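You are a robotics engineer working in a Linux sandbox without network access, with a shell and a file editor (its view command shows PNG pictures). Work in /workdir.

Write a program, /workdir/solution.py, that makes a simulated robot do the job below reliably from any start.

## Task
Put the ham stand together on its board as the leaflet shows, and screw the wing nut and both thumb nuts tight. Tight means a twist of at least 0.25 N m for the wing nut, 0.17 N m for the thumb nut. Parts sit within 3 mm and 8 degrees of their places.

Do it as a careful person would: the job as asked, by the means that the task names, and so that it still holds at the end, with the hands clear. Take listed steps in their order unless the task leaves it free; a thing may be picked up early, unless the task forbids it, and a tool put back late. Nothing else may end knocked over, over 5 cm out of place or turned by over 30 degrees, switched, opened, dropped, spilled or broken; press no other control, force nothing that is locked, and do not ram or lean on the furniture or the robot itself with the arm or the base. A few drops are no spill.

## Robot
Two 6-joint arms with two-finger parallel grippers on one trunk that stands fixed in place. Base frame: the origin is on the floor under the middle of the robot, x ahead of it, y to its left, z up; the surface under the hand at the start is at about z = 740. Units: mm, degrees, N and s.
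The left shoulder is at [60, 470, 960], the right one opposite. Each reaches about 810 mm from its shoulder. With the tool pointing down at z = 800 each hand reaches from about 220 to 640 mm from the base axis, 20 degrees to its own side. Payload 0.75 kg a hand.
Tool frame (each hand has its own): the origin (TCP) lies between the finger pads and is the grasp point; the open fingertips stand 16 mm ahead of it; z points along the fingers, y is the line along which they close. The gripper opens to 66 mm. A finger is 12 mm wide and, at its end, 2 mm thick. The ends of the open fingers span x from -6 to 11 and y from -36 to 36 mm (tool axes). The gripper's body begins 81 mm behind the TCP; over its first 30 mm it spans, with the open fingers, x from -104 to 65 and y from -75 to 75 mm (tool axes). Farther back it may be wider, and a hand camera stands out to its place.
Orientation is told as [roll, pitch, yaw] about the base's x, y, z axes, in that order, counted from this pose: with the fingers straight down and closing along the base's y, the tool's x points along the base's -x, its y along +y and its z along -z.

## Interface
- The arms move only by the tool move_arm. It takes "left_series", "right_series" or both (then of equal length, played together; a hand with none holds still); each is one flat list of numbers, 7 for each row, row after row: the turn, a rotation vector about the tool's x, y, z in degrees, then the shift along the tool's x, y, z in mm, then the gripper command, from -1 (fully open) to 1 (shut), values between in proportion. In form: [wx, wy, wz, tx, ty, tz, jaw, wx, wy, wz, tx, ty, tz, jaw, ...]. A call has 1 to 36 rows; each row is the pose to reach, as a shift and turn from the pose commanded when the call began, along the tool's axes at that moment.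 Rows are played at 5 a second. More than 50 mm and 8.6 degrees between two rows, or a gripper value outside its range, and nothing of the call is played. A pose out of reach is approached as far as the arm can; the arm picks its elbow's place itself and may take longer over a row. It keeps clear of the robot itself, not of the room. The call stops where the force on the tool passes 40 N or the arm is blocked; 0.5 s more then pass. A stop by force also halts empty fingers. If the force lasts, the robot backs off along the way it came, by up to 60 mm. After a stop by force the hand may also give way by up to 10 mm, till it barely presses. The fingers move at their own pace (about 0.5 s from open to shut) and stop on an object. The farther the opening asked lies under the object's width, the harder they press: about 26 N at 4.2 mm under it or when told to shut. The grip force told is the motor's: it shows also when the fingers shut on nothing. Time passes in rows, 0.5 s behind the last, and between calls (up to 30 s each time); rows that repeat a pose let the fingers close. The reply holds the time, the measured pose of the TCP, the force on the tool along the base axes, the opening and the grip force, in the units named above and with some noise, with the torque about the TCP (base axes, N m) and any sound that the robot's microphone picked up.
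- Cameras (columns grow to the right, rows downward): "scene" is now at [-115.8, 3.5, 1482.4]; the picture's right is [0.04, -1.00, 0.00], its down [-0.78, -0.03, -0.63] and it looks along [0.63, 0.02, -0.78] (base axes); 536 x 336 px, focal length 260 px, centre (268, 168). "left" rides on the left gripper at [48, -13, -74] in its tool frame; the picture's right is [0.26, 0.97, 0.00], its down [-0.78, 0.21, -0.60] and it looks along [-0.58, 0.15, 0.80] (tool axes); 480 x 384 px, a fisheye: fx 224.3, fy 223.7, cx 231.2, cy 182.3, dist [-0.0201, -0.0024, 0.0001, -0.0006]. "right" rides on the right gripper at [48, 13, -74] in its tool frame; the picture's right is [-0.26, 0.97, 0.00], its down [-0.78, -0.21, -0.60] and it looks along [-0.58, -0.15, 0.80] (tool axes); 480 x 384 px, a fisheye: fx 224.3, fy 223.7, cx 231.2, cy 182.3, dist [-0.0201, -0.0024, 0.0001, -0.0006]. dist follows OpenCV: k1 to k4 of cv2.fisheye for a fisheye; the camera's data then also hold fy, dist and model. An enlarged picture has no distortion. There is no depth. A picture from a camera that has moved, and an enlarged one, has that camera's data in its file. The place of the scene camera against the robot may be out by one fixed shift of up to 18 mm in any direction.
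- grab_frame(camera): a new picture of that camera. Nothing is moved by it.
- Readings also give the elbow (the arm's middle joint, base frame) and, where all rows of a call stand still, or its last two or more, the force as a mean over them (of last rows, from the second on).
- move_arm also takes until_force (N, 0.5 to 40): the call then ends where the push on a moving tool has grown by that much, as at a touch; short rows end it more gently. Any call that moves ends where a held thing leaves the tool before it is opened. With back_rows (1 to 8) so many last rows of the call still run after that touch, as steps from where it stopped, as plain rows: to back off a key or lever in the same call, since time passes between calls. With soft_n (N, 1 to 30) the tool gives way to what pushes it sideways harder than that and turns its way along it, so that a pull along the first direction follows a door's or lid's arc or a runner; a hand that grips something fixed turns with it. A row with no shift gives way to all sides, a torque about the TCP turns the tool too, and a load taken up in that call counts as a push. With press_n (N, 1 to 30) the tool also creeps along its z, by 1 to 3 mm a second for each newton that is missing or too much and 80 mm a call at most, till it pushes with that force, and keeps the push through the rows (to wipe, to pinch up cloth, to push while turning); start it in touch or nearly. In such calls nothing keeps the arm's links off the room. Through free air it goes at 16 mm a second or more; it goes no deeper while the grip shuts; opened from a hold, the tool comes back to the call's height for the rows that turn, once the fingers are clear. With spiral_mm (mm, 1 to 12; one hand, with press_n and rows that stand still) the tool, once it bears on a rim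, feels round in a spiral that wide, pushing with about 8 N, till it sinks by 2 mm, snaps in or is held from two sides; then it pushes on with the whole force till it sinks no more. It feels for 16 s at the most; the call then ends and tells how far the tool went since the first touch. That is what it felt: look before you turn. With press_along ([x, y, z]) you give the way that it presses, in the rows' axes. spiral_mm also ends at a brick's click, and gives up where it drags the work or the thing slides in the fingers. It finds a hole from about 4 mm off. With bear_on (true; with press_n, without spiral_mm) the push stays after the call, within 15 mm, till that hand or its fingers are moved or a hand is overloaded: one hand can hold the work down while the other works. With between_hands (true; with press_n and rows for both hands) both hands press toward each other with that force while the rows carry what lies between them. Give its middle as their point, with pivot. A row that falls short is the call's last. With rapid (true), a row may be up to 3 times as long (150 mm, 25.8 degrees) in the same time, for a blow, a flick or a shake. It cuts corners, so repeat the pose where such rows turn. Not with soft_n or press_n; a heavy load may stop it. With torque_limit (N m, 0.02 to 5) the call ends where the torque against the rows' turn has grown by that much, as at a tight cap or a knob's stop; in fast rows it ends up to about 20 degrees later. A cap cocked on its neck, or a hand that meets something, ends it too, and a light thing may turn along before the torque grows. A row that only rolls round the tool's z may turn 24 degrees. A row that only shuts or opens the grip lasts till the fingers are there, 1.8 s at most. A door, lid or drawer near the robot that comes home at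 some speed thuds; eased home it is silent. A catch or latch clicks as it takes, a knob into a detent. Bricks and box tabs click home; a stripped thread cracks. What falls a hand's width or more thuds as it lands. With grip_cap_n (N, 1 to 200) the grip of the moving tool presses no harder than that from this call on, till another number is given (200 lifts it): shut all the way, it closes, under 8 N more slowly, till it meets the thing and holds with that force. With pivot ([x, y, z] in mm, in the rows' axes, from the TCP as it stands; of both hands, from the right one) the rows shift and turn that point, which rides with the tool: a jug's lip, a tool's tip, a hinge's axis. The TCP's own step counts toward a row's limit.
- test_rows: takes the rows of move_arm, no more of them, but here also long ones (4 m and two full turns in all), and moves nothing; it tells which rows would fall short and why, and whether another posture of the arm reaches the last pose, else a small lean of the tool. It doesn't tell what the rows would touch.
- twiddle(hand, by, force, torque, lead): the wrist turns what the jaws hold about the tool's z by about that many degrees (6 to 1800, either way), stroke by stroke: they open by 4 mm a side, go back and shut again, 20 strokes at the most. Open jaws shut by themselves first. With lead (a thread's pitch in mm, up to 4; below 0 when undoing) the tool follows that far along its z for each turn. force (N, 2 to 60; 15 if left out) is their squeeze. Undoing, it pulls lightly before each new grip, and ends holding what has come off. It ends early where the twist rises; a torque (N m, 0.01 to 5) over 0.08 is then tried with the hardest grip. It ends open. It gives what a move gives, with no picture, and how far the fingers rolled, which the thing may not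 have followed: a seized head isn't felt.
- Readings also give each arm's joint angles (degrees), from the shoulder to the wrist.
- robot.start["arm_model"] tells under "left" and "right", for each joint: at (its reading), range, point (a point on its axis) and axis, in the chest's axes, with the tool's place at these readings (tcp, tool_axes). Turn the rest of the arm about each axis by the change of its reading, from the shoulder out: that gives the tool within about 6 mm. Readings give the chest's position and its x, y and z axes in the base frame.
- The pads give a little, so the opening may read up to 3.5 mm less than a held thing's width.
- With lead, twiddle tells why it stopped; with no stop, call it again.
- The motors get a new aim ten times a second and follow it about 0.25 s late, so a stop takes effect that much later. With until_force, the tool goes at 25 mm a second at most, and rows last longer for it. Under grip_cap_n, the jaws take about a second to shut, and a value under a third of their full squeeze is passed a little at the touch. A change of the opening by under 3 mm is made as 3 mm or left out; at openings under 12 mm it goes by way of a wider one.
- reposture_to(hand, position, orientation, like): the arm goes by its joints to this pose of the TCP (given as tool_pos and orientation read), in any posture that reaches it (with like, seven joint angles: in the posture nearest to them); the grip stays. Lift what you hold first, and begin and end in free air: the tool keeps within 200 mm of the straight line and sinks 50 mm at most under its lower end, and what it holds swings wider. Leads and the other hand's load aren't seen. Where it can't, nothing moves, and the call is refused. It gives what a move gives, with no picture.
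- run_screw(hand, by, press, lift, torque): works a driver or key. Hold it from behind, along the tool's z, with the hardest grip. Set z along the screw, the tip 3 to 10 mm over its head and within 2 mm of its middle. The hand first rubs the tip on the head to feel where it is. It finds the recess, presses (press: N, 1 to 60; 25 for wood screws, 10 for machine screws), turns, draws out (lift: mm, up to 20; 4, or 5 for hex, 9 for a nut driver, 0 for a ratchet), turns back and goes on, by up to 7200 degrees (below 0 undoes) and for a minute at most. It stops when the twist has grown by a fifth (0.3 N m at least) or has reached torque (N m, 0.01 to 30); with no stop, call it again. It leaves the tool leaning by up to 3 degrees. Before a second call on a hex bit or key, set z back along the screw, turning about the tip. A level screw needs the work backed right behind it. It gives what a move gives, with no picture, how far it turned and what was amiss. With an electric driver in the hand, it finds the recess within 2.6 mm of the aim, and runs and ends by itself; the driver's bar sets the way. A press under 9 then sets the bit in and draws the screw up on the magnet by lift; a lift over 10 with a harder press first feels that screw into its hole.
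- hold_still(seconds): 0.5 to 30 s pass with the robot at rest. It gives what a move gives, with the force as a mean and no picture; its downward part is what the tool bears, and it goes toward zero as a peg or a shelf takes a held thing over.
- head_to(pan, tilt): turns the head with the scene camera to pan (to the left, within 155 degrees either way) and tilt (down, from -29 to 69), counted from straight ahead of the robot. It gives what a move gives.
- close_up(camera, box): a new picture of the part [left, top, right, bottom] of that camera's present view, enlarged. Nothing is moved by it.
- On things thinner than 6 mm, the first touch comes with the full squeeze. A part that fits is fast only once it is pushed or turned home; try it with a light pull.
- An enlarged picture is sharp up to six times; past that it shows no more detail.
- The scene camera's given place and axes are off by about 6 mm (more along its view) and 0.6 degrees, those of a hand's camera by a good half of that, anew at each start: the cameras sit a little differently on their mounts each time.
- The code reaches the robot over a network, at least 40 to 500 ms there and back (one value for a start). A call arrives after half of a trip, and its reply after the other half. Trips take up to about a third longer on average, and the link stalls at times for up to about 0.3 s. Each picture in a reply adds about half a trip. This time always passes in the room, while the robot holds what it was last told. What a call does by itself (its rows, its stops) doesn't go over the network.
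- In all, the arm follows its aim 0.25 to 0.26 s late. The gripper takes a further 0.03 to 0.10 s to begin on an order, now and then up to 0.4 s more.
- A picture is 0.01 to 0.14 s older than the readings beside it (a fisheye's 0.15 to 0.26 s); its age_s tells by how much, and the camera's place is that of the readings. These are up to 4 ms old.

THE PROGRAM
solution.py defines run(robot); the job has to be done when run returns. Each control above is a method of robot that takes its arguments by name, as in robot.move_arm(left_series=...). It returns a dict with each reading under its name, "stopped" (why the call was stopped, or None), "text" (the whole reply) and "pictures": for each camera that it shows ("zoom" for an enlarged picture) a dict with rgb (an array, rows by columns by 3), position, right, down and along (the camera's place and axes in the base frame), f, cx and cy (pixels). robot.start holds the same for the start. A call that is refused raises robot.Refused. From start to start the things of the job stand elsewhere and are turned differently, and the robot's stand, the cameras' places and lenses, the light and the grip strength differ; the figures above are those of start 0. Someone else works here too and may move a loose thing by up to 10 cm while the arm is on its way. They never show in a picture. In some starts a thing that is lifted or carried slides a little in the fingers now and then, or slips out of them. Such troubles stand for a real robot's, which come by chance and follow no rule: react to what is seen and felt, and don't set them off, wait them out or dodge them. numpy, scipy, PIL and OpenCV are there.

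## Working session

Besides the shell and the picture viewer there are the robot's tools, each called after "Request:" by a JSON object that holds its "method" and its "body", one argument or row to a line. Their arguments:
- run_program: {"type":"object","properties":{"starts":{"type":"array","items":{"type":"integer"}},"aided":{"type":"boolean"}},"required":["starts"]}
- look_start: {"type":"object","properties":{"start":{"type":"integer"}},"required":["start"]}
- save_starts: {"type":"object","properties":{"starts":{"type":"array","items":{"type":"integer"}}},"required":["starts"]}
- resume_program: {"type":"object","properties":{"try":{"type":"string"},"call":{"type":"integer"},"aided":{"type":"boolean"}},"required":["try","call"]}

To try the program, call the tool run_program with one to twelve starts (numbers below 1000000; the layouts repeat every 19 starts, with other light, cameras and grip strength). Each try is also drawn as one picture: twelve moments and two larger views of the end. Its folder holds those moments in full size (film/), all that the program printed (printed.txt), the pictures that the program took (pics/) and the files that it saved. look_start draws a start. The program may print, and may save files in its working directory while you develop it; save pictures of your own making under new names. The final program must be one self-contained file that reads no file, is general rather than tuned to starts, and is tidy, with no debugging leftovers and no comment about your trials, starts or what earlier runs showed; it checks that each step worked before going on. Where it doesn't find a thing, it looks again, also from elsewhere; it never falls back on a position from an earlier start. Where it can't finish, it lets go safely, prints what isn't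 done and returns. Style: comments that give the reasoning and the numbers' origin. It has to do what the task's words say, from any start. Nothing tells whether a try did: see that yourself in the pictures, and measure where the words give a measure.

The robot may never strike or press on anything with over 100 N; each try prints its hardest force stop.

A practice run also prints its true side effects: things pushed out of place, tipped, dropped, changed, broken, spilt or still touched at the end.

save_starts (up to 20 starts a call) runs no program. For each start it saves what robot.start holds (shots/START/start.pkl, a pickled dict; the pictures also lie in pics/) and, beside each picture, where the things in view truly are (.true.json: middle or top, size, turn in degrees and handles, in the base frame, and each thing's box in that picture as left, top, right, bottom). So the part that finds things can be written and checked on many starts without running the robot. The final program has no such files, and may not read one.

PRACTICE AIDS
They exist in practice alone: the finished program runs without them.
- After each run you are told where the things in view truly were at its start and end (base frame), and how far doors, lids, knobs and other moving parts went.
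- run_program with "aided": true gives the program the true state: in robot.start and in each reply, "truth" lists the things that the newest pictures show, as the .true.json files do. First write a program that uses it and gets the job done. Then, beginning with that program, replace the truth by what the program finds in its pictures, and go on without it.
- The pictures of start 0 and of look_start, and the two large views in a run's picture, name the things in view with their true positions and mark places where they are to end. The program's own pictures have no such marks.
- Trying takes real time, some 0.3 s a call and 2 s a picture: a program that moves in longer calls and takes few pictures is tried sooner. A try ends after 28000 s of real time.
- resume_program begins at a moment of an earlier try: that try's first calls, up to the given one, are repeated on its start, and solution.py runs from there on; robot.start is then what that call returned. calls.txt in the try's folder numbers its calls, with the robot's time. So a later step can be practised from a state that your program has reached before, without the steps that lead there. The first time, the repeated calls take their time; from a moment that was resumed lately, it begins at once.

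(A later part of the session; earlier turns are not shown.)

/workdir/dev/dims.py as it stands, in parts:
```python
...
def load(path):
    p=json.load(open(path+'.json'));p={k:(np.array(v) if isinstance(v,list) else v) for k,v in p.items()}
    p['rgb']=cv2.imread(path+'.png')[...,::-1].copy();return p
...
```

```bash
cd /workdir; cat dev/f_plan.py dev/g_layout.py; cat dev/t10.py dev/t9.py
```

```text
# ---------------------------------------------------------------------------
# Keeping clear: points on the arm against the solids of everything else
# ---------------------------------------------------------------------------
def points_on_box(xs, ys, zs, step):
    axes = [np.linspace(min(a), max(a), int(abs(a[1] - a[0]) / step) + 2) for a in (xs, ys, zs)]
    points = np.array(list(itertools.product(*axes)))
    return points[((points == points.min(0)) | (points == points.max(0))).any(1)]


@functools.lru_cache(maxsize=64)
def points_on_shape(shape, step):
    """Points along every line between two corners of each solid."""
    points = []
    for corners in shape.corners:
        for a, b in itertools.combinations(corners, 2):
            points += list(np.linspace(a, b, int(norm(a - b) / step) + 2))
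    points = np.array(points)
    return points[np.unique((points / (0.7 * step)).round(), axis=0, return_index=True)[1]]


BODY_POINTS = np.vstack([points_on_box(*box, 18) for box in GRIPPER_BOXES])


def gripper_spheres(opening):
    """Centres in the tool's axes and radii. The body keeps 6 mm more room than the fingers."""
    fingers = np.vstack([finger_corners(opening, side, (0, 4, 9, 15, 22, 30, 40, 50, 62, 75)) for side in (-1, 1)])
    fingers[:, 0] = np.clip(fingers[:, 0], -18, 18)
    fingers[:, 1] = np.clip(fingers[:, 1], -opening / 2 - 28, opening / 2 + 28)
    fingers = np.vstack([fingers, fingers[::2] * (0, 1, 1), fingers[1::2] * (0, 1, 1)])
    return np.vstack([fingers, BODY_POINTS]), np.r_[np.zeros(len(fingers)), np.full(len(BODY_POINTS), 6.0)]


def robot_body(shoulder):
    """The table, the robot's deck and the arm's own foot, measured in the scene picture."""
    s = Shape()
    s.box((-500, 1500), (-1500, 1500), (0, TABLE_Z))
    s.box((-500, 150), (-700, 700), (0, 835))
    s.post(*shoulder[:2], (835, 900), 100, slack=0)
    s.post(*shoulder[:2], (900, 1020), 65, slack=0)
    return Body(np.eye(4), s)


class Room:
    """What one arm, with this opening and this load, has to keep clear of."""

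    def __init__(self, hand, bodies, opening, load=None):
        self.hand = hand
        self.points, self.radii = gripper_spheres(opening)
        if load is not None:
            self.points, self.radii = np.vstack([self.points, load]), np.r_[self.radii, np.zeros(len(load))]
        self.solids = []
        for body in [robot_body(hand.shoulder)] + list(bodies):
            for planes, corners in zip(body.shape.solids, body.shape.corners):
                corners = carry(body.T, corners)
                self.solids.append((planes @ inv(body.T), corners.min(0), corners.max(0)))
        self.low, self.high = (np.array([s[k] for s in self.solids]) for k in (1, 2))

    def gaps(self, q, within=30.0):
        """The room left toward each solid that is near, at these true joint angles."""
        frames = chain(self.hand.shoulder, q)
        forearm = carry(frames[2], np.outer(np.arange(50, 301, 25), (1, 0, 0)))
        points = np.vstack([carry(frames[-1], self.points), forearm])
        radii = np.r_[self.radii, np.full(len(forearm), 40.0)]
        near = (self.low < points.max(0) + 40 + within).all(1) & (self.high > points.min(0) - 40 - within).all(1)
        gaps = [within]
        for k in np.flatnonzero(near):
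            planes, low, high = self.solids[k]
            outside = norm(np.maximum(0, np.maximum(low - points, points - high))) - radii
            some = outside < within
            if some.any():
                by_planes = (points[some] @ planes[:, :3].T + planes[:, 3]).max(1) - radii[some]
                gaps.append(np.where(outside[some] + radii[some] > 0, np.maximum(by_planes, outside[some]), by_planes).min())
        return np.array(gaps)

    def crowding(self, T, rise):
        """The cost of coming down to a tool pose from rise mm above it; infinite on a touch."""
        cost = 0.0
        for lift in np.linspace(0, rise, int(rise / 35) + 2):
            gaps = self.gaps(joint_angles(self.hand.shoulder, shifted(T, UP * lift)), within=15.0)
            if gaps.min() < 0.7:
                return np.inf
            cost = max(cost, (6 / (gaps + 1) - 6 / 16).sum())
        return cost

    def route(self, start, goal, margin=18.0):
        """Joint angles from start to goal by way of raised and drawn-in poses, or None."""
        shoulder, nodes = self.hand.shoulder, [start, goal]
        for q in (start, goal):
            T = chain(shoulder, q)[-1]
            inward = (shoulder - T[:3, 3]) * (1, 1, 0)
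            for share, z in itertools.product((0, 0.2, 0.45), (T[2, 3] + 30, T[2, 3] + 80, 980, 1060, 1140)):
                if z > T[2, 3] - 40:
                    nodes.append(joint_angles(shoulder, shifted(T, inward * share + UP * (z - T[2, 3]))))
        nodes = nodes[:2] + [q for q in nodes[2:] if joint_margin(q) > 0 and self.gaps(q).min() > margin]
        at_ends = [self.gaps(q).min() for q in (start, goal)]
        cost = norm((np.array(nodes)[:, None] - nodes) * (3, 3, 2, 1, 1, 0.5)) + 0.15
        cost[1], cost[:, 0] = np.inf, np.inf
        clear = set()

        def is_clear(a, b):
            path = self.hand.joint_line(nodes[a], nodes[b], 2.5)
            for k in sorted(range(len(path)), key=lambda k: k % 4):
                # Next to a tight end the way need be no wider than it is there.
                needed = min(margin, *(room - 1 + abs(path[k] - q).max() / DEG for room, q in zip(at_ends, (start, goal))))
                if self.gaps(path[k], margin + 1).min() < needed:
                    return False
            return True

        while True:
            total, before = dijkstra(np.where(np.isinf(cost), 0, cost), indices=0, return_predecessors=True)
            if np.isinf(total[1]):
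                return None
            way = [1]
            while way[0]:
                way.insert(0, before[way[0]])
            for edge in zip(way, way[1:]):
                if edge not in clear and not is_clear(*edge):
                    cost[edge] = np.inf
                    break
                clear.add(edge)
            else:
                return [nodes[k] for k in way]


# ---------------------------------------------------------------------------
# Grips. The jaws always close level; the tool may lean about that line.
# ---------------------------------------------------------------------------
HOVER = 12.0            # a part is aimed from so far above what it is to meet
LOOK_HEIGHT = 30.0      # the hand looks at a thing from so far above the end of its way


class Grip:
    def __init__(self, point, closing, width, lean, beyond, top, cost):
        """The pads meet the part at point, with the fingertips so far beyond it.
        There the part reaches up to top."""
        R = rot(UP * (closing - 90) * DEG) @ DOWN @ rot((0, lean * DEG, 0))
        self.pose = pose(np.array(point) - (FINGERTIP - beyond) * R[:, 2], R)
        self.width, self.lean = width, lean
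        self.opening = min(FULL_OPENING, max(width + 14, 30))
        self.rise = top + 8 - carry(self.pose, UP * FINGERTIP)[2]   # lifts the fingers clear of the part
        # Leaning forward puts the hand's camera on top, where it sees what lies below.
        self.cost = cost + abs(lean) / (25 if lean > 0 else 12)


def grips(points, closings, width, leans, beyond, top, cost=0.0):
    return [Grip(p, c, width, lean, beyond, top, cost) for p in points for c in closings for lean in leans]


ALONG, ACROSS, ALL_ROUND = (0, 180), (90, 270), range(0, 360, 15)
SLIGHT, STEEP = (0, 12, -12, 24, -24, 36), (0, 15, 30, 45, 55, 65, 75, -20, -40)
GRIPS = {
    CRADLE: grips([(0, 21, 16), (0, -21, 16)], ALONG, 44, SLIGHT, 8, 34)
    + grips([(31, 0, 7), (-31, 0, 7)], ACROSS, 24, SLIGHT, 4, 20, cost=1.0),
    DISH: grips([(0, 0, 19)], ALL_ROUND, 58, SLIGHT, 9, 20),
    UPRIGHT: grips([(0, 0, 122)], ACROSS, 40, STEEP, 14, 152) + grips([(0, 0, 122)], ALONG, 50, STEEP, 14, 152, cost=0.5),
    ARM: grips([(0, 0, 11)], ACROSS, 40, SLIGHT, 8, 20),
    WING_NUT: grips([(0, 0, 7)], ACROSS, 17, SLIGHT, 4.5, 20) + grips([(0, 0, 13)], ALONG, 41, SLIGHT, 7, 20, cost=1.0),
    YOKE: grips([(0, 36, 64), (0, -36, 64)], (70, 90, 110, 250, 270, 290), 11, STEEP, 10, 104)
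    + grips([(0, 0, 23)], ALONG, 15, [0], 3, 30),
    BAR: grips([(0, 0, 7)], ACROSS, 20, SLIGHT, 4.5, 12),
    THUMB_NUT: grips([(0, 0, 7)], ALL_ROUND, 24, SLIGHT, 4.5, 12),
}
# The board is drawn along by the foot of its rod and by a pin.
ROD_GRIPS = grips([(ROD_X, 0, 62)], ALL_ROUND, 8, (45, 55, 65), 9, ROD_TOP)
PIN_GRIPS = grips([(PINS_X - 35, 0, 35), (PINS_X + 35, 0, 35)], ALL_ROUND, 8, (0, 15, 30), 5.5, 42)


def turned_variants(kind, T):
    """All poses in which the part looks as it does at T."""
    period = kind.period or 30 * DEG
    return [T @ flat(yaw=k * period) for k in range(round(2 * np.pi / period))]


def strain(hand, T, rise):
    """The cost of the postures at a tool pose and rise mm above it; infinite out of reach."""
    margin = min(joint_margin(joint_angles(hand.shoulder, shifted(T, UP * lift))) for lift in (0, rise))
    return np.inf if margin < 0 else max(0.0, 1 - margin / (20 * DEG)) * 2


class Transfer:
    """A hand and a grip that take a thing from one pose to another."""

    def __init__(self, cost, hand, grip, target):
        self.cost, self.hand, self.grip, self.target = cost, hand, grip, target


def plan_transfer(hands, shape, choices, source, targets, lift, bodies):
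    """The cheapest Transfer to one of the targets, coming down from lift mm above; or None."""
    options = []
    for hand in hands:
        if max(norm(T[:3, 3] - hand.shoulder) for T in (source, targets[0])) > 950:
            continue
        for grip in choices:
            first = grip.cost + strain(hand, source @ grip.pose, grip.rise + LOOK_HEIGHT)
            if first < np.inf:
                options += [Transfer(first + strain(hand, T @ grip.pose, max(lift, grip.rise)), hand, grip, T)
                            for T in targets]
    best, rooms, at_source = None, {}, {}

    def crowding(option, T, rise):
        hand, grip = option.hand, option.grip
        key = hand, grip.opening, id(T)
        if key not in rooms:
            rooms[key] = Room(hand, bodies + [Body(T, shape)], grip.opening)
        return rooms[key].crowding(T @ grip.pose, rise)

    for option in sorted(options, key=lambda o: o.cost):
        limit = best.cost if best else np.inf
        if option.cost + 1.0 >= limit:      # the ground under the fingertips alone costs that much
            break
        key = option.hand, option.grip
        if key not in at_source:
            at_source[key] = crowding(option, source, option.grip.rise + LOOK_HEIGHT)
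        option.cost += at_source[key]
        if option.cost < limit:
            option.cost += crowding(option, option.target, option.grip.rise)
            best = option if option.cost < limit else best
    return best


# ---------------------------------------------------------------------------
# Who takes what where. The thumb nuts are turned with an upright tool 260 mm over
# the table, which a hand can do only within about 510 mm of its shoulder. So the
# board is first drawn near one hand, and parts that it couldn't reach later are
# passed over to its side.
# ---------------------------------------------------------------------------
class Seat:
    """A part's place on the finished stand, in the board's axes. It goes onto base,
    whose pins or rim it meets entry mm above that place."""

    def __init__(self, base, x, y, z, yaw, entry):
        self.base, self.T, self.entry = base, flat(x, y, BOARD_TOP + z, yaw * DEG), entry


class Layout:
    def __init__(self, table, hands):
        self.table, self.hands = table, hands
        t = table
        self.seats = {      # in the leaflet's order
            t.cradle: Seat(t.board, PINS_X, 0, 0, 0, 15.7),
            t.dish: Seat(t.board, RING_X, 0, 0, 0, 6.3),
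            t.upright: Seat(t.board, ROD_X, 0, 0, 0, 182),
            t.arm: Seat(t.board, ROD_X + 15, 0, 140, 0, 42),
            t.wing_nut: Seat(t.board, ROD_X, 0, 160, 0, 22),
            t.yoke: Seat(t.arm, SOCKET_X, 0, 142, 0, 18),
            t.bar: Seat(t.yoke, SOCKET_X, 0, 222, 90, 24),
            t.nuts[0]: Seat(t.yoke, SOCKET_X, 36, 234, 0, 12),
            t.nuts[1]: Seat(t.yoke, SOCKET_X, -36, 234, 0, 12),
        }
        self.way = []       # the poses that the board is still to go through

    def seat_pose(self, thing):
        """The place of a part, taken from what it goes onto as that really stands."""
        base = self.seats[thing].base
        on_base = inv(self.seats[base].T) if base in self.seats else np.eye(4)
        return base.T @ on_base @ self.seats[thing].T

    def bodies(self, *without):
        return [t for t in self.table.known if t not in without] + self.table.clutter

    def nearest_hand(self, T):
        return min(self.hands, key=lambda h: norm(h.shoulder - T[:3, 3]))

    def plan_step(self, thing, source):
        """The Transfer of a part to its seat, in the room as it will be at its turn."""
        board = self.table.board
        order = list(self.seats)
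        earlier, at = order[:order.index(thing)], self.way[-1] if self.way else board.T
        bodies = self.bodies(thing, board, *earlier) + [Body(at, board.shape)]
        bodies += [Body(at @ self.seats[t].T, t.shape) for t in earlier]
        choices = [g for g in GRIPS[thing.kind] if g.lean == 0 or thing.kind not in (WING_NUT, THUMB_NUT)]
        return plan_transfer(self.hands, thing.shape, choices, source, turned_variants(thing.kind, at @ self.seats[thing].T),
                             self.seats[thing].entry + HOVER, bodies)

    def is_free(self, thing, T, room, later):
        """Whether a thing at T leaves room to all others; later: to the board on its way too."""
        points = carry(T, points_on_shape(thing.shape, 15))
        bodies = [b for b in self.bodies(thing) if b not in self.table.trays]
        if later:
            bodies += [Body(B, self.table.board.shape) for B in self.board_sweep(self.way)]
        return all(b.shape.distance(carry(inv(b.T), points)).min() > room for b in bodies)

    def is_ready(self, thing):
        """Whether a part may stay where it is until its turn."""
        points = carry(thing.T, points_on_shape(thing.shape, 15))
        swept = any(self.table.board.shape.distance(carry(inv(B), points)).min() < 6
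                    for B in self.board_sweep(self.way)[1:])
        return not swept and self.plan_step(thing, thing.T) is not None

    def spots(self, thing, cost, later):
        """Free poses for a thing, the cheapest first, no two close together."""
        places = self.table.free_places(min(thing.kind.radius, 40) + 8)
        tried = []
        for place in places[np.argsort(cost(places))]:
            if len(tried) < 12 and all(norm(place - other) > 35 for other in tried):
                for yaw in (0, np.pi / 2) if thing.kind.period else (0,):
                    T = flat(*place, yaw)
                    if self.table.is_level(carry(T, np.vstack(thing.shape.corners))) and self.is_free(thing, T, 25, later):
                        tried.append(place)
                        yield T

    def plan_hop(self, thing):
        """The next Transfer on a part's way to a place from which it can go to its seat."""
        def move_to(T):
            return plan_transfer(self.hands, thing.shape, GRIPS[thing.kind], thing.T, turned_variants(thing.kind, T),
                                 HOVER, self.bodies(thing))

        def distance(places, hand):
            return norm((places - hand.shoulder)[..., :2])

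        at = self.way[-1] if self.way else self.table.board.T
        taker, giver = self.nearest_hand(at @ self.seats[thing].T), self.nearest_hand(thing.T)
        for T in self.spots(thing, lambda p: abs(distance(p, taker) - 340) + 0.2 * abs(p[:, 1] - taker.shoulder[1]), True):
            if distance(thing.T[:3, 3], taker) < 620 and self.plan_step(thing, T):
                transfer = move_to(T)
                if transfer:
                    return transfer
        for T in self.spots(thing, lambda p: np.maximum(distance(p, taker), distance(p, giver)) + abs(p[:, 0] - 300), False):
            transfer = move_to(T)
            if transfer:
                return transfer
        return None

    def board_sweep(self, way):
        poses = [self.table.board.T]
        for goal in way:
            poses += [between(poses[-1], goal, share) for share in (0.2, 0.4, 0.6, 0.8, 1.0)]
        return poses

    def board_cost(self, x, y, yaw):
        """How awkward the rest of the job is with the board at these poses (arrays)."""
        def at(bx, by):
            return np.stack([x + bx * np.cos(yaw) - by * np.sin(yaw), y + bx * np.sin(yaw) + by * np.cos(yaw)], -1)

        def beyond(value, limit, scale):
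            return (np.maximum(0, value - limit) / scale) ** 2

        t = self.table
        studs = np.min([np.maximum(*(norm(at(SOCKET_X, k) - h.shoulder[:2]) for k in (-36, 36))) for h in self.hands], 0)
        yoke = norm(at(SOCKET_X, 0) - self.nearest_hand(t.yoke.T).shoulder[:2])
        rod = norm(at(ROD_X, 0) - self.nearest_hand(t.upright.T).shoulder[:2])
        front = np.min([at(a, b)[..., 0] for a in (-220, 220) for b in (-75, 75)], 0)
        return (beyond(studs, 480, 12) + beyond(yoke, 640, 35) + beyond(rod, 680, 35)
                + beyond(-front, -t.edge - 8, 12) + beyond(-front, -205, 12))

    def plan_board(self, passable=()):
        """Choose where the board goes, and a way there past all but the passable things."""
        board = self.table.board
        now = np.array([*board.T[:2, 3], yaw_of(board.T)])
        steps = np.mgrid[-300:41:8, -160:161:8, -40:41:4].reshape(3, -1).T * (1, 1, DEG)
        cost = self.board_cost(*(now + steps).T) + norm(steps * (1, 1, 300)) / 150
        self.way = []
        if self.board_cost(*now) < 2:
            return
        points = np.vstack([carry(b.T, points_on_shape(b.shape, 12)) for b in self.bodies(board, *passable)])
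        points = points[points[:, 2] < TABLE_Z + 30]

        def room(T):
            return (abs(carry(inv(T), points)[:, :2]) - (220, 75)).max(1).min()

        needed = min(8.0, room(board.T) - 1)
        for step in steps[np.argsort(cost)]:
            goal = flat(*now[:2] + step[:2], TABLE_Z, now[2] + step[2])
            if room(goal) > 10:
                for turned in (None, 1, 0):     # straight there, or first toward the robot
                    way = [goal] if turned is None else [flat(goal[0, 3], now[1], TABLE_Z, now[2] + turned * step[2]), goal]
                    if all(room(T) > needed for T in self.board_sweep(way)):
                        self.way = way
                        return

    def plan_drag(self):
        """The two hands' Transfers for the board, or None."""
        board = self.table.board
        rod_hand = self.nearest_hand(board.T @ flat(ROD_X))
        pair = [plan_transfer([hand], board.shape, ROD_GRIPS if hand is rod_hand else PIN_GRIPS, board.T, self.way[-1:],
                              0, self.bodies(board)) for hand in self.hands]
        return pair if all(pair) else None
# dry run of the layout planning
import json,pickle,sys,glob,time
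for m in 'a_geom b_shapes c_vision d_table e_hand f_plan g_layout'.split(): exec(compile(open(f'dev/{m}.py').read(),m,'exec'))
np.set_printoptions(precision=0,suppress=True,linewidth=160)
class R: pass
def desc(t): return 'NONE' if t is None else f"{t.hand.side[0]}{t.grip.lean}w{t.grip.width}c{t.cost:.1f}"
def dry(n,verbose=True):
    Ts,C,P=pickle.load(open(f'/tmp/found{n}.pkl','rb'));robot=R();robot.start=pickle.load(open(f'shots/{n}/start.pkl','rb'))
    b=Belief();cam=Frame(b,C,spread(1,1,.1,.1));v=View(P,cam);tb=Table(b);hands=[Hand(robot,b,s) for s in('left','right')]
    for t,T in zip(tb.things,Ts): t.value=T;t.found=True
    tb.map_ground(v,tb.tints(v));L=Layout(tb,hands);t0=time.time()
    L.plan_board([tb.bar,tb.wing_nut,*tb.nuts]);out=[]
    g=L.way[-1] if L.way else tb.board.T
    out.append(f"edge {tb.edge:.0f} board {tb.board.T[:2,3]}->{g[:2,3]},{yaw_of(g)/DEG:.0f} legs{len(L.way)} studs {min(max(norm((g@flat(-80,k))[:2,3]-h.shoulder[:2]) for k in(-36,36)) for h in hands):.0f}")
    for th in L.seats:
        for hop in range(3):
            if L.is_ready(th): break
            t=L.plan_hop(th);out.append(f"{th.name[:5]}:{desc(t)}")
            if t is None: break
            th.value=t.target;out[-1]+=str(t.target[:3,3])
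    out.append('\n    ')
    if L.way:
        d=L.plan_drag();out.append('drag '+(' '.join(map(desc,d)) if d else 'NONE'));tb.board.value=L.way[-1];L.way=[]
    for th in L.seats:
        t=L.plan_step(th,th.T);out.append(f"{th.name[:5]}:{desc(t)}")
        if t:
            h=t.hand;top=shifted(t.target@t.grip.pose,UP*(L.seats[th].entry+HOVER));src=shifted(th.T@t.grip.pose,UP*(t.grip.rise+LOOK_HEIGHT))
            r=Room(h,L.bodies(th),t.grip.width,carry(inv(t.grip.pose),points_on_shape(th.shape,12))).route(joint_angles(h.shoulder,src),joint_angles(h.shoulder,top))
            out[-1]+='/NOROUTE' if r is None else f'/{len(r)-2}'
        th.value=tb.board.T@L.seats[th].T
    print(n,f'{time.time()-t0:.0f}s',*out,flush=True)
    X=table_grid(2);im=v.colour(v.project(X)).astype(np.uint8)[...,::-1].copy()
    return im,tb,L
if __name__=='__main__':
    for n in map(int,sys.argv[1:]): dry(n)
# cache finder results for planner tests, with the scene camera corrected by the true board pose
import json,pickle,sys,glob,time
for m in 'a_geom b_shapes c_vision d_table e_hand f_plan'.split(): exec(open(f'dev/{m}.py').read())
np.set_printoptions(precision=2,suppress=True,linewidth=160)
def survey_data(n): return pickle.load(open(glob.glob(f'runs/01[01]_start{n}/log.pkl')[0],'rb'))
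for n in map(int,sys.argv[1:]):
    pics,truth,*_=survey_data(n+19);DEBUG=[]
    b=Belief();P=stitch(pics[0],pics[1:]);cam=Frame(b,camera_pose(P),spread(12,12,.6,.6));v=View(P,cam);tb=Table(b)
    tints=tb.tints(v);ok=[tb.find(v,th,tints) for th in tb.things]
    t=[t for t in truth if 'board' in t['name']][0];J=tb.board.jacobian();p=tb.board.T[:3,3]
    R=np.vstack([(np.c_[np.eye(3),np.cross(p,np.eye(3))]@J)[:2],J[5]]);b.measure(R,np.r_[t['centre'][:2]-p[:2],wrap(t['yaw']*DEG-yaw_of(tb.board.T))],[.5,.5,.005])
    print(n,all(ok),flush=True)
    pickle.dump(([t.T for t in tb.things],cam.T,P),open(f'/tmp/found{n}.pkl','wb'))
```

```bash
cd /workdir; cat solution.py; cat dev/t7.py dev/dims.py dev/surv.py; ls runs; ls pics | head -50; ls shots
```

```text
import itertools

import cv2
import numpy as np
from scipy.spatial import ConvexHull
from scipy.spatial.transform import Rotation

DEG = np.pi / 180
UP = np.array([0.0, 0.0, 1.0])
TABLE_Z = 740.0


# ---------------------------------------------------------------------------
# Poses: 4 x 4 matrices, mm and radians
# ---------------------------------------------------------------------------
def pose(p=(0, 0, 0), R=None):
    T = np.eye(4)
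    T[:3, 3] = p
    if R is not None:
        T[:3, :3] = R
    return T


def rot(vector):
    return cv2.Rodrigues(np.asarray(vector, float))[0]


def rotvec(R):
    return Rotation.from_matrix(R[:3, :3]).as_rotvec()


def flat(x=0.0, y=0.0, z=0.0, yaw=0.0):
    """The pose of something that stands upright."""
    return pose((x, y, z), rot(UP * yaw))


def inv(T):
    return pose(-T[:3, :3].T @ T[:3, 3], T[:3, :3].T)


def carry(T, points):
    return np.asarray(points, float) @ T[:3, :3].T + T[:3, 3]


def shifted(T, by):
    return pose(by) @ T


def yaw_of(T):
    return np.arctan2(T[1, 0], T[0, 0])


def tilt_of(T):
    return np.arccos(np.clip(T[2, 2], -1, 1))


def wrap(angle, period=2 * np.pi):
    return (angle + period / 2) % period - period / 2


def norm(v):
    return np.linalg.norm(v, axis=-1)


def adjoint(T):
    """Takes a small motion (shift, turn) in the axes of T to the base frame."""
    A = np.zeros((6, 6))
    A[:3, :3] = A[3:, 3:] = T[:3, :3]
    A[:3, 3:] = np.cross(T[:3, 3], T[:3, :3].T).T
    return A


def spread(xy, z, tilt, yaw):
    """Six standard deviations of a pose, given in mm and degrees."""
    return np.array([xy, xy, z, tilt * DEG, tilt * DEG, yaw * DEG])


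# ---------------------------------------------------------------------------
# Shapes: convex solids (they hide and they collide) and the edges a camera sees
# ---------------------------------------------------------------------------
class Shape:
    """Each edge carries a slack: how far, in mm, it may show off its drawn place."""

    def __init__(self):
        self.solids, self.corners = [], []
        self.lines, self.circles, self.mantles = [], [], []

    def solid(self, points, slack=None):
        """The hull of these points; with a slack, its creases are edges too."""
        points = np.array(points, float)
        hull = ConvexHull(points)
        self.solids.append(np.unique(hull.equations.round(4), axis=0))
        self.corners.append(points[hull.vertices])
        if slack:
            for i, near in enumerate(hull.neighbors):
                for k, j in enumerate(near):
                    if i < j and hull.equations[i, :3] @ hull.equations[j, :3] < 0.98:
                        self.line(*points[np.delete(hull.simplices[i], k)], slack)

    def box(self, xs, ys, zs, slack=None):
        self.solid(list(itertools.product(xs, ys, zs)), slack)

    def line(self, a, b, slack=0.1):
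        self.lines.append([*a, *b, slack])

    def rectangle(self, xs, ys, z, slack=0.1):
        for x in xs:
            self.line((x, ys[0], z), (x, ys[1], z), slack)
        for y in ys:
            self.line((xs[0], y, z), (xs[1], y, z), slack)

    def circle(self, x, y, z, r, slack=0.1):
        self.circles.append((x, y, z, r, slack))

    def post(self, x, y, zs, rs, slack=0.15):
        """An upright cylinder or cone; its outline depends on the viewpoint."""
        rs = np.broadcast_to(rs, 2)
        self.solid([(x + r * np.cos(a), y + r * np.sin(a), z)
                    for z, r in zip(zs, rs) for a in np.arange(12) * np.pi / 6])
        if slack:
            self.mantles.append((x, y, *zs, *rs, slack))

    def edges(self, eye, step):
        """Points on the edges as seen from eye: place, direction, slack."""
        lines = list(self.lines)
        for x, y, z0, z1, r0, r1, slack in self.mantles:
            d = eye - (x, y, z0)
            lean = (r0 + (r1 - r0) * d[2] / (z1 - z0)) / np.hypot(d[0], d[1])
            for side in (-1, 1) if abs(lean) < 0.9 else ():
                a = np.arctan2(d[1], d[0]) + side * np.arccos(lean)
                c, s = np.cos(a), np.sin(a)
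                lines.append([x + r0 * c, y + r0 * s, z0, x + r1 * c, y + r1 * s, z1, slack])
        rows = [np.zeros((0, 7))]
        for line in np.array(lines):
            a, d = line[:3], line[3:6] - line[:3]
            n = int(round(norm(d) / (step * max(1.0, 2 * line[6]))))
            if n:
                t = (np.arange(n)[:, None] + 0.5) / n
                rows.append(np.c_[a + t * d, np.tile([*d / norm(d), line[6]], (n, 1))])
        for x, y, z, r, slack in self.circles:
            n = max(8, int(9 * r / step))
            a = np.arange(n) * 2 * np.pi / n
            c, s, one = np.cos(a), np.sin(a), np.ones(n)
            rows.append(np.c_[x + r * c, y + r * s, z * one, -s, c, 0 * one, slack * one])
        rows = np.vstack(rows)
        return rows[:, :3], rows[:, 3:6], rows[:, 6]

    def hides(self, eye, points, grown):
        """Which lines of sight pass through the solids, each grown by so many mm."""
        hidden = np.zeros(len(points), bool)
        for planes in self.solids:
            start = planes[:, :3] @ eye + planes[:, 3] - grown
            rate = (points - eye) @ planes[:, :3].T
            t = -start / np.where(abs(rate) < 1e-9, 1e-9, rate)
            enter = np.where(rate <= -1e-9, t, 0).max(1)
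            leave = np.where(rate > -1e-9, t, 1).min(1)
            hidden |= enter < np.minimum(leave, 1)
        return hidden

    def distance(self, points):
        """A lower bound of each point's distance from the solids."""
        return np.min([(points @ s[:, :3].T + s[:, 3]).max(1) for s in self.solids], axis=0)
AX=np.array([[0,0,1],[0,1,0],[0,1,0],[1,0,0],[0,1,0],[1,0,0.]])
LINK=np.array([[0,0,0],[0,0,0],[59.55,0,300],[200,0,0],[100,0,0],[104.7,0,0]])
TIP=pose([95.05,0,0],np.array([[0,0,1],[0,1,0],[-1,0,0.]]))
def chain(sh,q):
    T=pose(sh);out=[]
    for a,l,x in zip(AX,LINK,q):
        T=T@pose(l,rot(a*x));out.append(T)
    return out+[T@TIP]
def ik(sh,T):
    w=T[:3,3]-199.75*T[:3,2]-sh;q0=np.arctan2(w[1],w[0]);r=np.hypot(w[0],w[1]);d=norm(w);U=np.hypot(59.55,300);a0=np.arctan2(59.55,300)
    a=np.arccos((U*U+d*d-9e4)/(2*U*d));e=np.arccos((U*U+9e4-d*d)/(2*U*300))
    q1=np.pi/2-np.arctan2(w[2],r)-a-a0;q2=np.pi/2+a0-e
    M=(rot(UP*q0)@rot([0,q1+q2,0])).T@T[:3,:3]@TIP[:3,:3].T
    return np.array([q0,q1,q2,np.arctan2(M[1,0],-M[2,0]),np.arccos(M[0,0]),np.arctan2(M[0,1],M[0,2])])
SH={'left':np.array([60,470,959.8]),'right':np.array([60,-470,959.8])}
import pickle,time
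R0=np.diag([-1.,1,-1])
def run(robot):
    rows={}
    for side,sg in (('left',1),('right',-1)):
        r=robot.start;sh=SH[side]
        T=pose(r[side+'_tool_pos'],Rotation.from_euler('xyz',r[side+'_orientation'],degrees=True).as_matrix()@R0)
        qs=[ik(sh,T),ik(sh,shifted(T,(0,0,max(0,1060-T[2,3])))) if norm(T[:2,3]-sh[:2])<500 else ik(sh,shifted(T,(-20,60*sg,max(0,1040-T[2,3])))),ik(sh,pose((250,560*sg,1100),R0))]
        path=[qs[0]+(qs[1]-qs[0])*t for t in np.linspace(0,1,6)[1:]]+[qs[1]+(qs[2]-qs[1])*t for t in np.linspace(0,1,20)[1:]]
        out=[]
        for q in path:
            D=inv(T)@chain(sh,q)[-1];out+=[*np.degrees(rotvec(D)),*D[:3,3],-1]
        rows[side+'_series']=[float(x) for x in out]
    r=robot.move_arm(**rows)
    robot.head_to(pan=0,tilt=52)
    sp=robot.grab_frame(camera='scene')['pictures']['scene']
    C=inv(pose(sp['position'],np.c_[sp['right'],sp['down'],sp['along']]))
    P=carry(C,[(190,640,740),(190,-620,740),(640,640,740),(640,-620,740),(560,560,910)])
    uv=P[:,:2]/P[:,2:]*sp['f']+(sp['cx'],sp['cy']);lo,hi=uv.min(0),uv.max(0);print(sp['f'],sp['position'],lo,hi)
    pics=[sp]
    us=np.linspace(lo[0],hi[0],4);vs=np.linspace(lo[1],hi[1],3)
    for i in range(3):
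        for j in range(2):
            pics.append(robot.close_up(camera='scene',box=[int(max(0,us[i]-2)),int(vs[j]-2),int(min(536,us[i+1]+2)),int(vs[j+1]+2)])['pictures']['zoom'])
    pickle.dump((pics,r.get('truth'),robot.grab_frame(camera='left'),robot.grab_frame(camera='right'),{k:v for k,v in r.items() if k!='pictures'}),open('log.pkl','wb'))
exec(open('dev/fitd.py').read())
log,am=pickle.load(open('runs/007_start1/log.pkl','rb'))
R0=np.diag([-1.,1,-1])
def tool(r,side): return pose(r[side+'_tool_pos'],Rotation.from_euler('xyz',r[side+'_orientation'],degrees=True).as_matrix()@R0)
D.update(f_tip=16,f_x=5,f_s=0.17,f_t=1.2,f_o=0.55,f_gap=0,f_xo=0,f_so=0.17,f_len=30)
def fingers(w):
    s=Shape();z=D['f_tip']
    for k in (-1,1):
        y=w/2+D['f_gap']
        s.solid([(m*(D['f_x']+d*(D['f_so'] if o else D['f_s'])),k*(y+o),z-d) for m in (-1,1) for d in (0,D['f_len']) for o in (0,D['f_t']+d*D['f_o'])],0.1)
    s.lines=[l for l in s.lines if max(l[2],l[5])>0]
    return s
items={}
for e in log[1:7]:
    side=e['side'];r=e['r'];p=e['pics'][-1];M=inv(tool(r,side))@camera_pose(p);print(side,r[side+'_grip_width'],M[:3,3],np.degrees(rotvec(M)),p['f'])
    items.setdefault(side,[M,[]])[1].append((r[side+'_grip_width'],p))
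keys='f_x f_s f_t f_o f_so f_gap'.split()
for rnd in range(4):
    obs=[];ims=[]
    for side,(M,L) in items.items():
        b=Belief();cam=Frame(b,M,spread(3,3,.5,.5) if rnd==0 else spread(.5,.5,.1,.1))
        for w,p in L[::-1]:
            th=Thing(b,fingers(w),np.eye(4),spread(.01,.01,.01,.01));v=View(p,cam)
            b.cov[:6,:6]+=np.diag(spread(.4,.4,.05,.05)**2)
            S=fit_edges(b,[v],[th],[th]);ims.append(draw(v,S,1));s=S[0];s.linearise()
            off,st=v.crossings(s.uv,s.normals,8);m=st*np.exp(-.5*(off/(4 if rnd<2 else 2))**2);k=m.argmax(1);i=np.arange(len(k));ok=m[i,k]>.2
            obs.append((side,w,v,s.points[ok],s.tangents[ok],(s.uv+off[i,k][:,None]*s.normals)[ok],s.normals[ok]))
        items[side][0]=cam.T
    if rnd==0: M0={'left':inv(tool(log[1]['r'],'left'))@camera_pose(log[1]['pics'][-1]),'right':inv(tool(log[4]['r'],'right'))@camera_pose(log[4]['pics'][-1])}
    x0=np.array([D[k] for k in keys])
    def res(x):
        for k,v in zip(keys,x): D[k]=v
        out=[(x[:6]-x0)*.3];Ms={}
        for n,side in enumerate(items):
            d=x[6+6*n:][:6];Ms[side]=items[side][0]@pose(d[:3],rot(d[3:]/100));e=inv(M0[side])@Ms[side];out.append(np.r_[e[:3,3]/2.5,rotvec(e)/(.35*DEG)]*3)
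        for side,w,view,pts,tg,uv,nr in obs:
            P,Tn,_=fingers(w).edges(Ms[side][:3,3],.3);_,j=cKDTree(np.c_[P,3*abs(Tn)]).query(np.c_[pts,3*abs(tg)]);q=P[j]+Tn[j]*((pts-P[j])*Tn[j]).sum(1)[:,None]
            out.append(((view.pixels(carry(inv(Ms[side]),q))-uv)*nr).sum(1)/.6)
        res.Ms=Ms
        return np.concatenate(out)
    r=least_squares(lambda x:res(x-10+np.r_[x0,np.zeros(12)]),np.ones(18)*10,loss='soft_l1',diff_step=5e-4,max_nfev=12);x=r.x-10+np.r_[x0,np.zeros(12)];e=res(x)
    print(dict(zip(keys,x[:6].round(3))),np.median(abs(e)),np.sqrt(np.diag(np.linalg.inv(r.jac.T@r.jac))))
    for side in items: items[side][0]=res.Ms[side];print(side,res.Ms[side][:3,3]-M0[side][:3,3],np.degrees(rotvec(inv(M0[side])@res.Ms[side])))
tile(ims,3,'/tmp/m.png')
import json,pickle,sys
exec(open('dev/a_geom.py').read());exec(open('dev/c_vision.py').read())
np.set_printoptions(precision=2,suppress=True,linewidth=160)
class Thing(Frame):
    veil=-0.25
    def __init__(s,b,shape,T,sig,parent=None): super().__init__(b,T,sig,parent);s.shape=shape
def load(path):
    p=json.load(open(path+'.json'));p={k:(np.array(v) if isinstance(v,list) else v) for k,v in p.items()}
    p['rgb']=cv2.imread(path+'.png')[...,::-1].copy();return p
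def draw(view,sights,sc=2):
    im=cv2.resize(np.clip(view.rgb,0,255).astype(np.uint8)[...,::-1],None,fx=sc,fy=sc,interpolation=cv2.INTER_CUBIC)
    for s in sights:
        if s.view is not view: continue
        s.linearise()
        m=getattr(s,'matched',np.ones(len(s.uv)))
        for (u,v),k in zip(s.uv,m):
            cv2.circle(im,(int(((u+.5)*sc-.5)*16),int(((v+.5)*sc-.5)*16)),int(16*1.1),(255,255,0) if k>.5 else (255,0,255),-1,cv2.LINE_AA,4)
    return im
def tile(ims,cols,out):
    h=max(i.shape[0] for i in ims);w=max(i.shape[1] for i in ims)
    M=np.zeros(((len(ims)+cols-1)//cols*h,cols*w,3),np.uint8)
    for k,im in enumerate(ims):
        r,c=divmod(k,cols);M[r*h:r*h+im.shape[0],c*w:c*w+im.shape[1]]=im
    cv2.imwrite(out,M)
import glob
def survey_data(n):
    return pickle.load(open(glob.glob(f'runs/01[01]_start{n}/log.pkl')[0],'rb'))
def stitch(pics):
    f=min(p['f'] for p in pics)
    lo=np.min([[-p['cx']/p['f'],-p['cy']/p['f']] for p in pics],0)
    hi=np.max([[(p['rgb'].shape[1]-p['cx'])/p['f'],(p['rgb'].shape[0]-p['cy'])/p['f']] for p in pics],0)
    size=((hi-lo)*f).astype(int);rgb=np.zeros((size[1],size[0],3),np.uint8)
    for p in pics:
        k=f/p['f'];M=np.array([[k,0,-lo[0]*f-k*(p['cx']-.5)-.5],[0,k,-lo[1]*f-k*(p['cy']-.5)-.5]])
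        cv2.warpAffine(p['rgb'],M,tuple(size),rgb,cv2.INTER_LINEAR,cv2.BORDER_TRANSPARENT)
    return dict(pics[0],rgb=rgb,f=f,cx=-lo[0]*f,cy=-lo[1]*f)
002_start1
003_start0
004_start0
005_start1
006_start0
007_start1
008_start2
009_start2
010_start19
010_start20
010_start21
010_start22
010_start23
010_start24
010_start25
010_start26
010_start27
010_start28
011_start29
011_start30
011_start31
011_start32
011_start33
011_start34
011_start35
011_start36
011_start37
all0.png
all1.png
m.png
m2.png
0
1
10
11
12
13
14
15
16
17
18
2
3
4
5
6
7
8
9
```

View /workdir/start0/pics/000_scene.png

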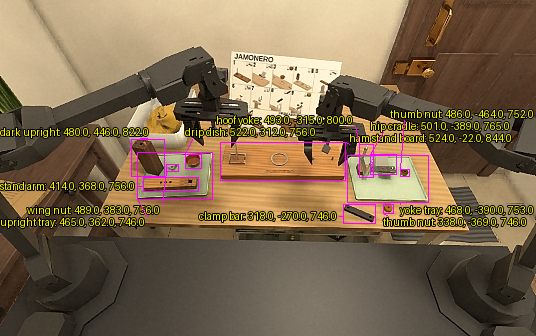

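```bash
cd /workdir; export OMP_NUM_THREADS=1 OPENBLAS_NUM_THREADS=1; cat > /tmp/a.py <<'E'
import pickle,cv2,numpy as np
log,am=pickle.load(open('runs/007_start1/log.pkl','rb'))
ims=[]
for e in log[1:7]:
    p=e['pics'][-1];print(e['side'],e['r'][e['side']+'_grip_width'],p['f'],p['cx'],p['cy'],p['position'],p['right'],[k for k in p])
    im=(255*(p['rgb']/255.)**.6).astype(np.uint8)
    ims.append(im[...,::-1])
cv2.imwrite('/tmp/m.png',np.vstack([np.hstack(ims[:3]),np.hstack(ims[3:])]))
print(log[1]['r'].keys())
E
python3 /tmp/a.py
```

```text
left 65.9 447.7 214.8 274.6 [ 290.7   48.1 1036.9] [-0.2301  0.9665  0.1141] ['position', 'right', 'down', 'along', 'f', 'cx', 'cy', 'age_s', 'rgb']
left 40.0 447.7 214.8 274.6 [ 290.6   48.  1036.9] [-0.2301  0.9665  0.114 ] ['position', 'right', 'down', 'along', 'f', 'cx', 'cy', 'age_s', 'rgb']
left 10.0 447.7 214.8 274.6 [ 290.6   47.9 1036.9] [-0.23    0.9665  0.1139] ['position', 'right', 'down', 'along', 'f', 'cx', 'cy', 'age_s', 'rgb']
right 65.9 447.7 214.8 274.6 [ 287.3  -46.2 1039.5] [ 0.2292  0.9675 -0.1066] ['position', 'right', 'down', 'along', 'f', 'cx', 'cy', 'age_s', 'rgb']
right 40.0 447.7 214.8 274.6 [ 287.8  -45.6 1039.2] [ 0.2311  0.9673 -0.1037] ['position', 'right', 'down', 'along', 'f', 'cx', 'cy', 'age_s', 'rgb']
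right 10.0 447.7 214.8 274.6 [ 287.7  -45.7 1039.3] [ 0.2303  0.9674 -0.1051] ['position', 'right', 'down', 'along', 'f', 'cx', 'cy', 'age_s', 'rgb']
dict_keys(['stopped', 'text', 'time', 'left_tool_pos', 'left_orientation', 'left_ft_force', 'left_mean force', 'left_wrist_torque', 'left_grip_width', 'left_finger_force', 'left_joint angles', 'left_elbow', 'right_tool_pos', 'right_orientation', 'right_ft_force', 'right_mean force', 'right_wrist_torque', 'right_grip_width', 'right_finger_force', 'right_joint angles', 'right_elbow', "left joints allow a turn about the tool's z of", 'chest position', 'chest axes', 'head pan, tilt'])
```

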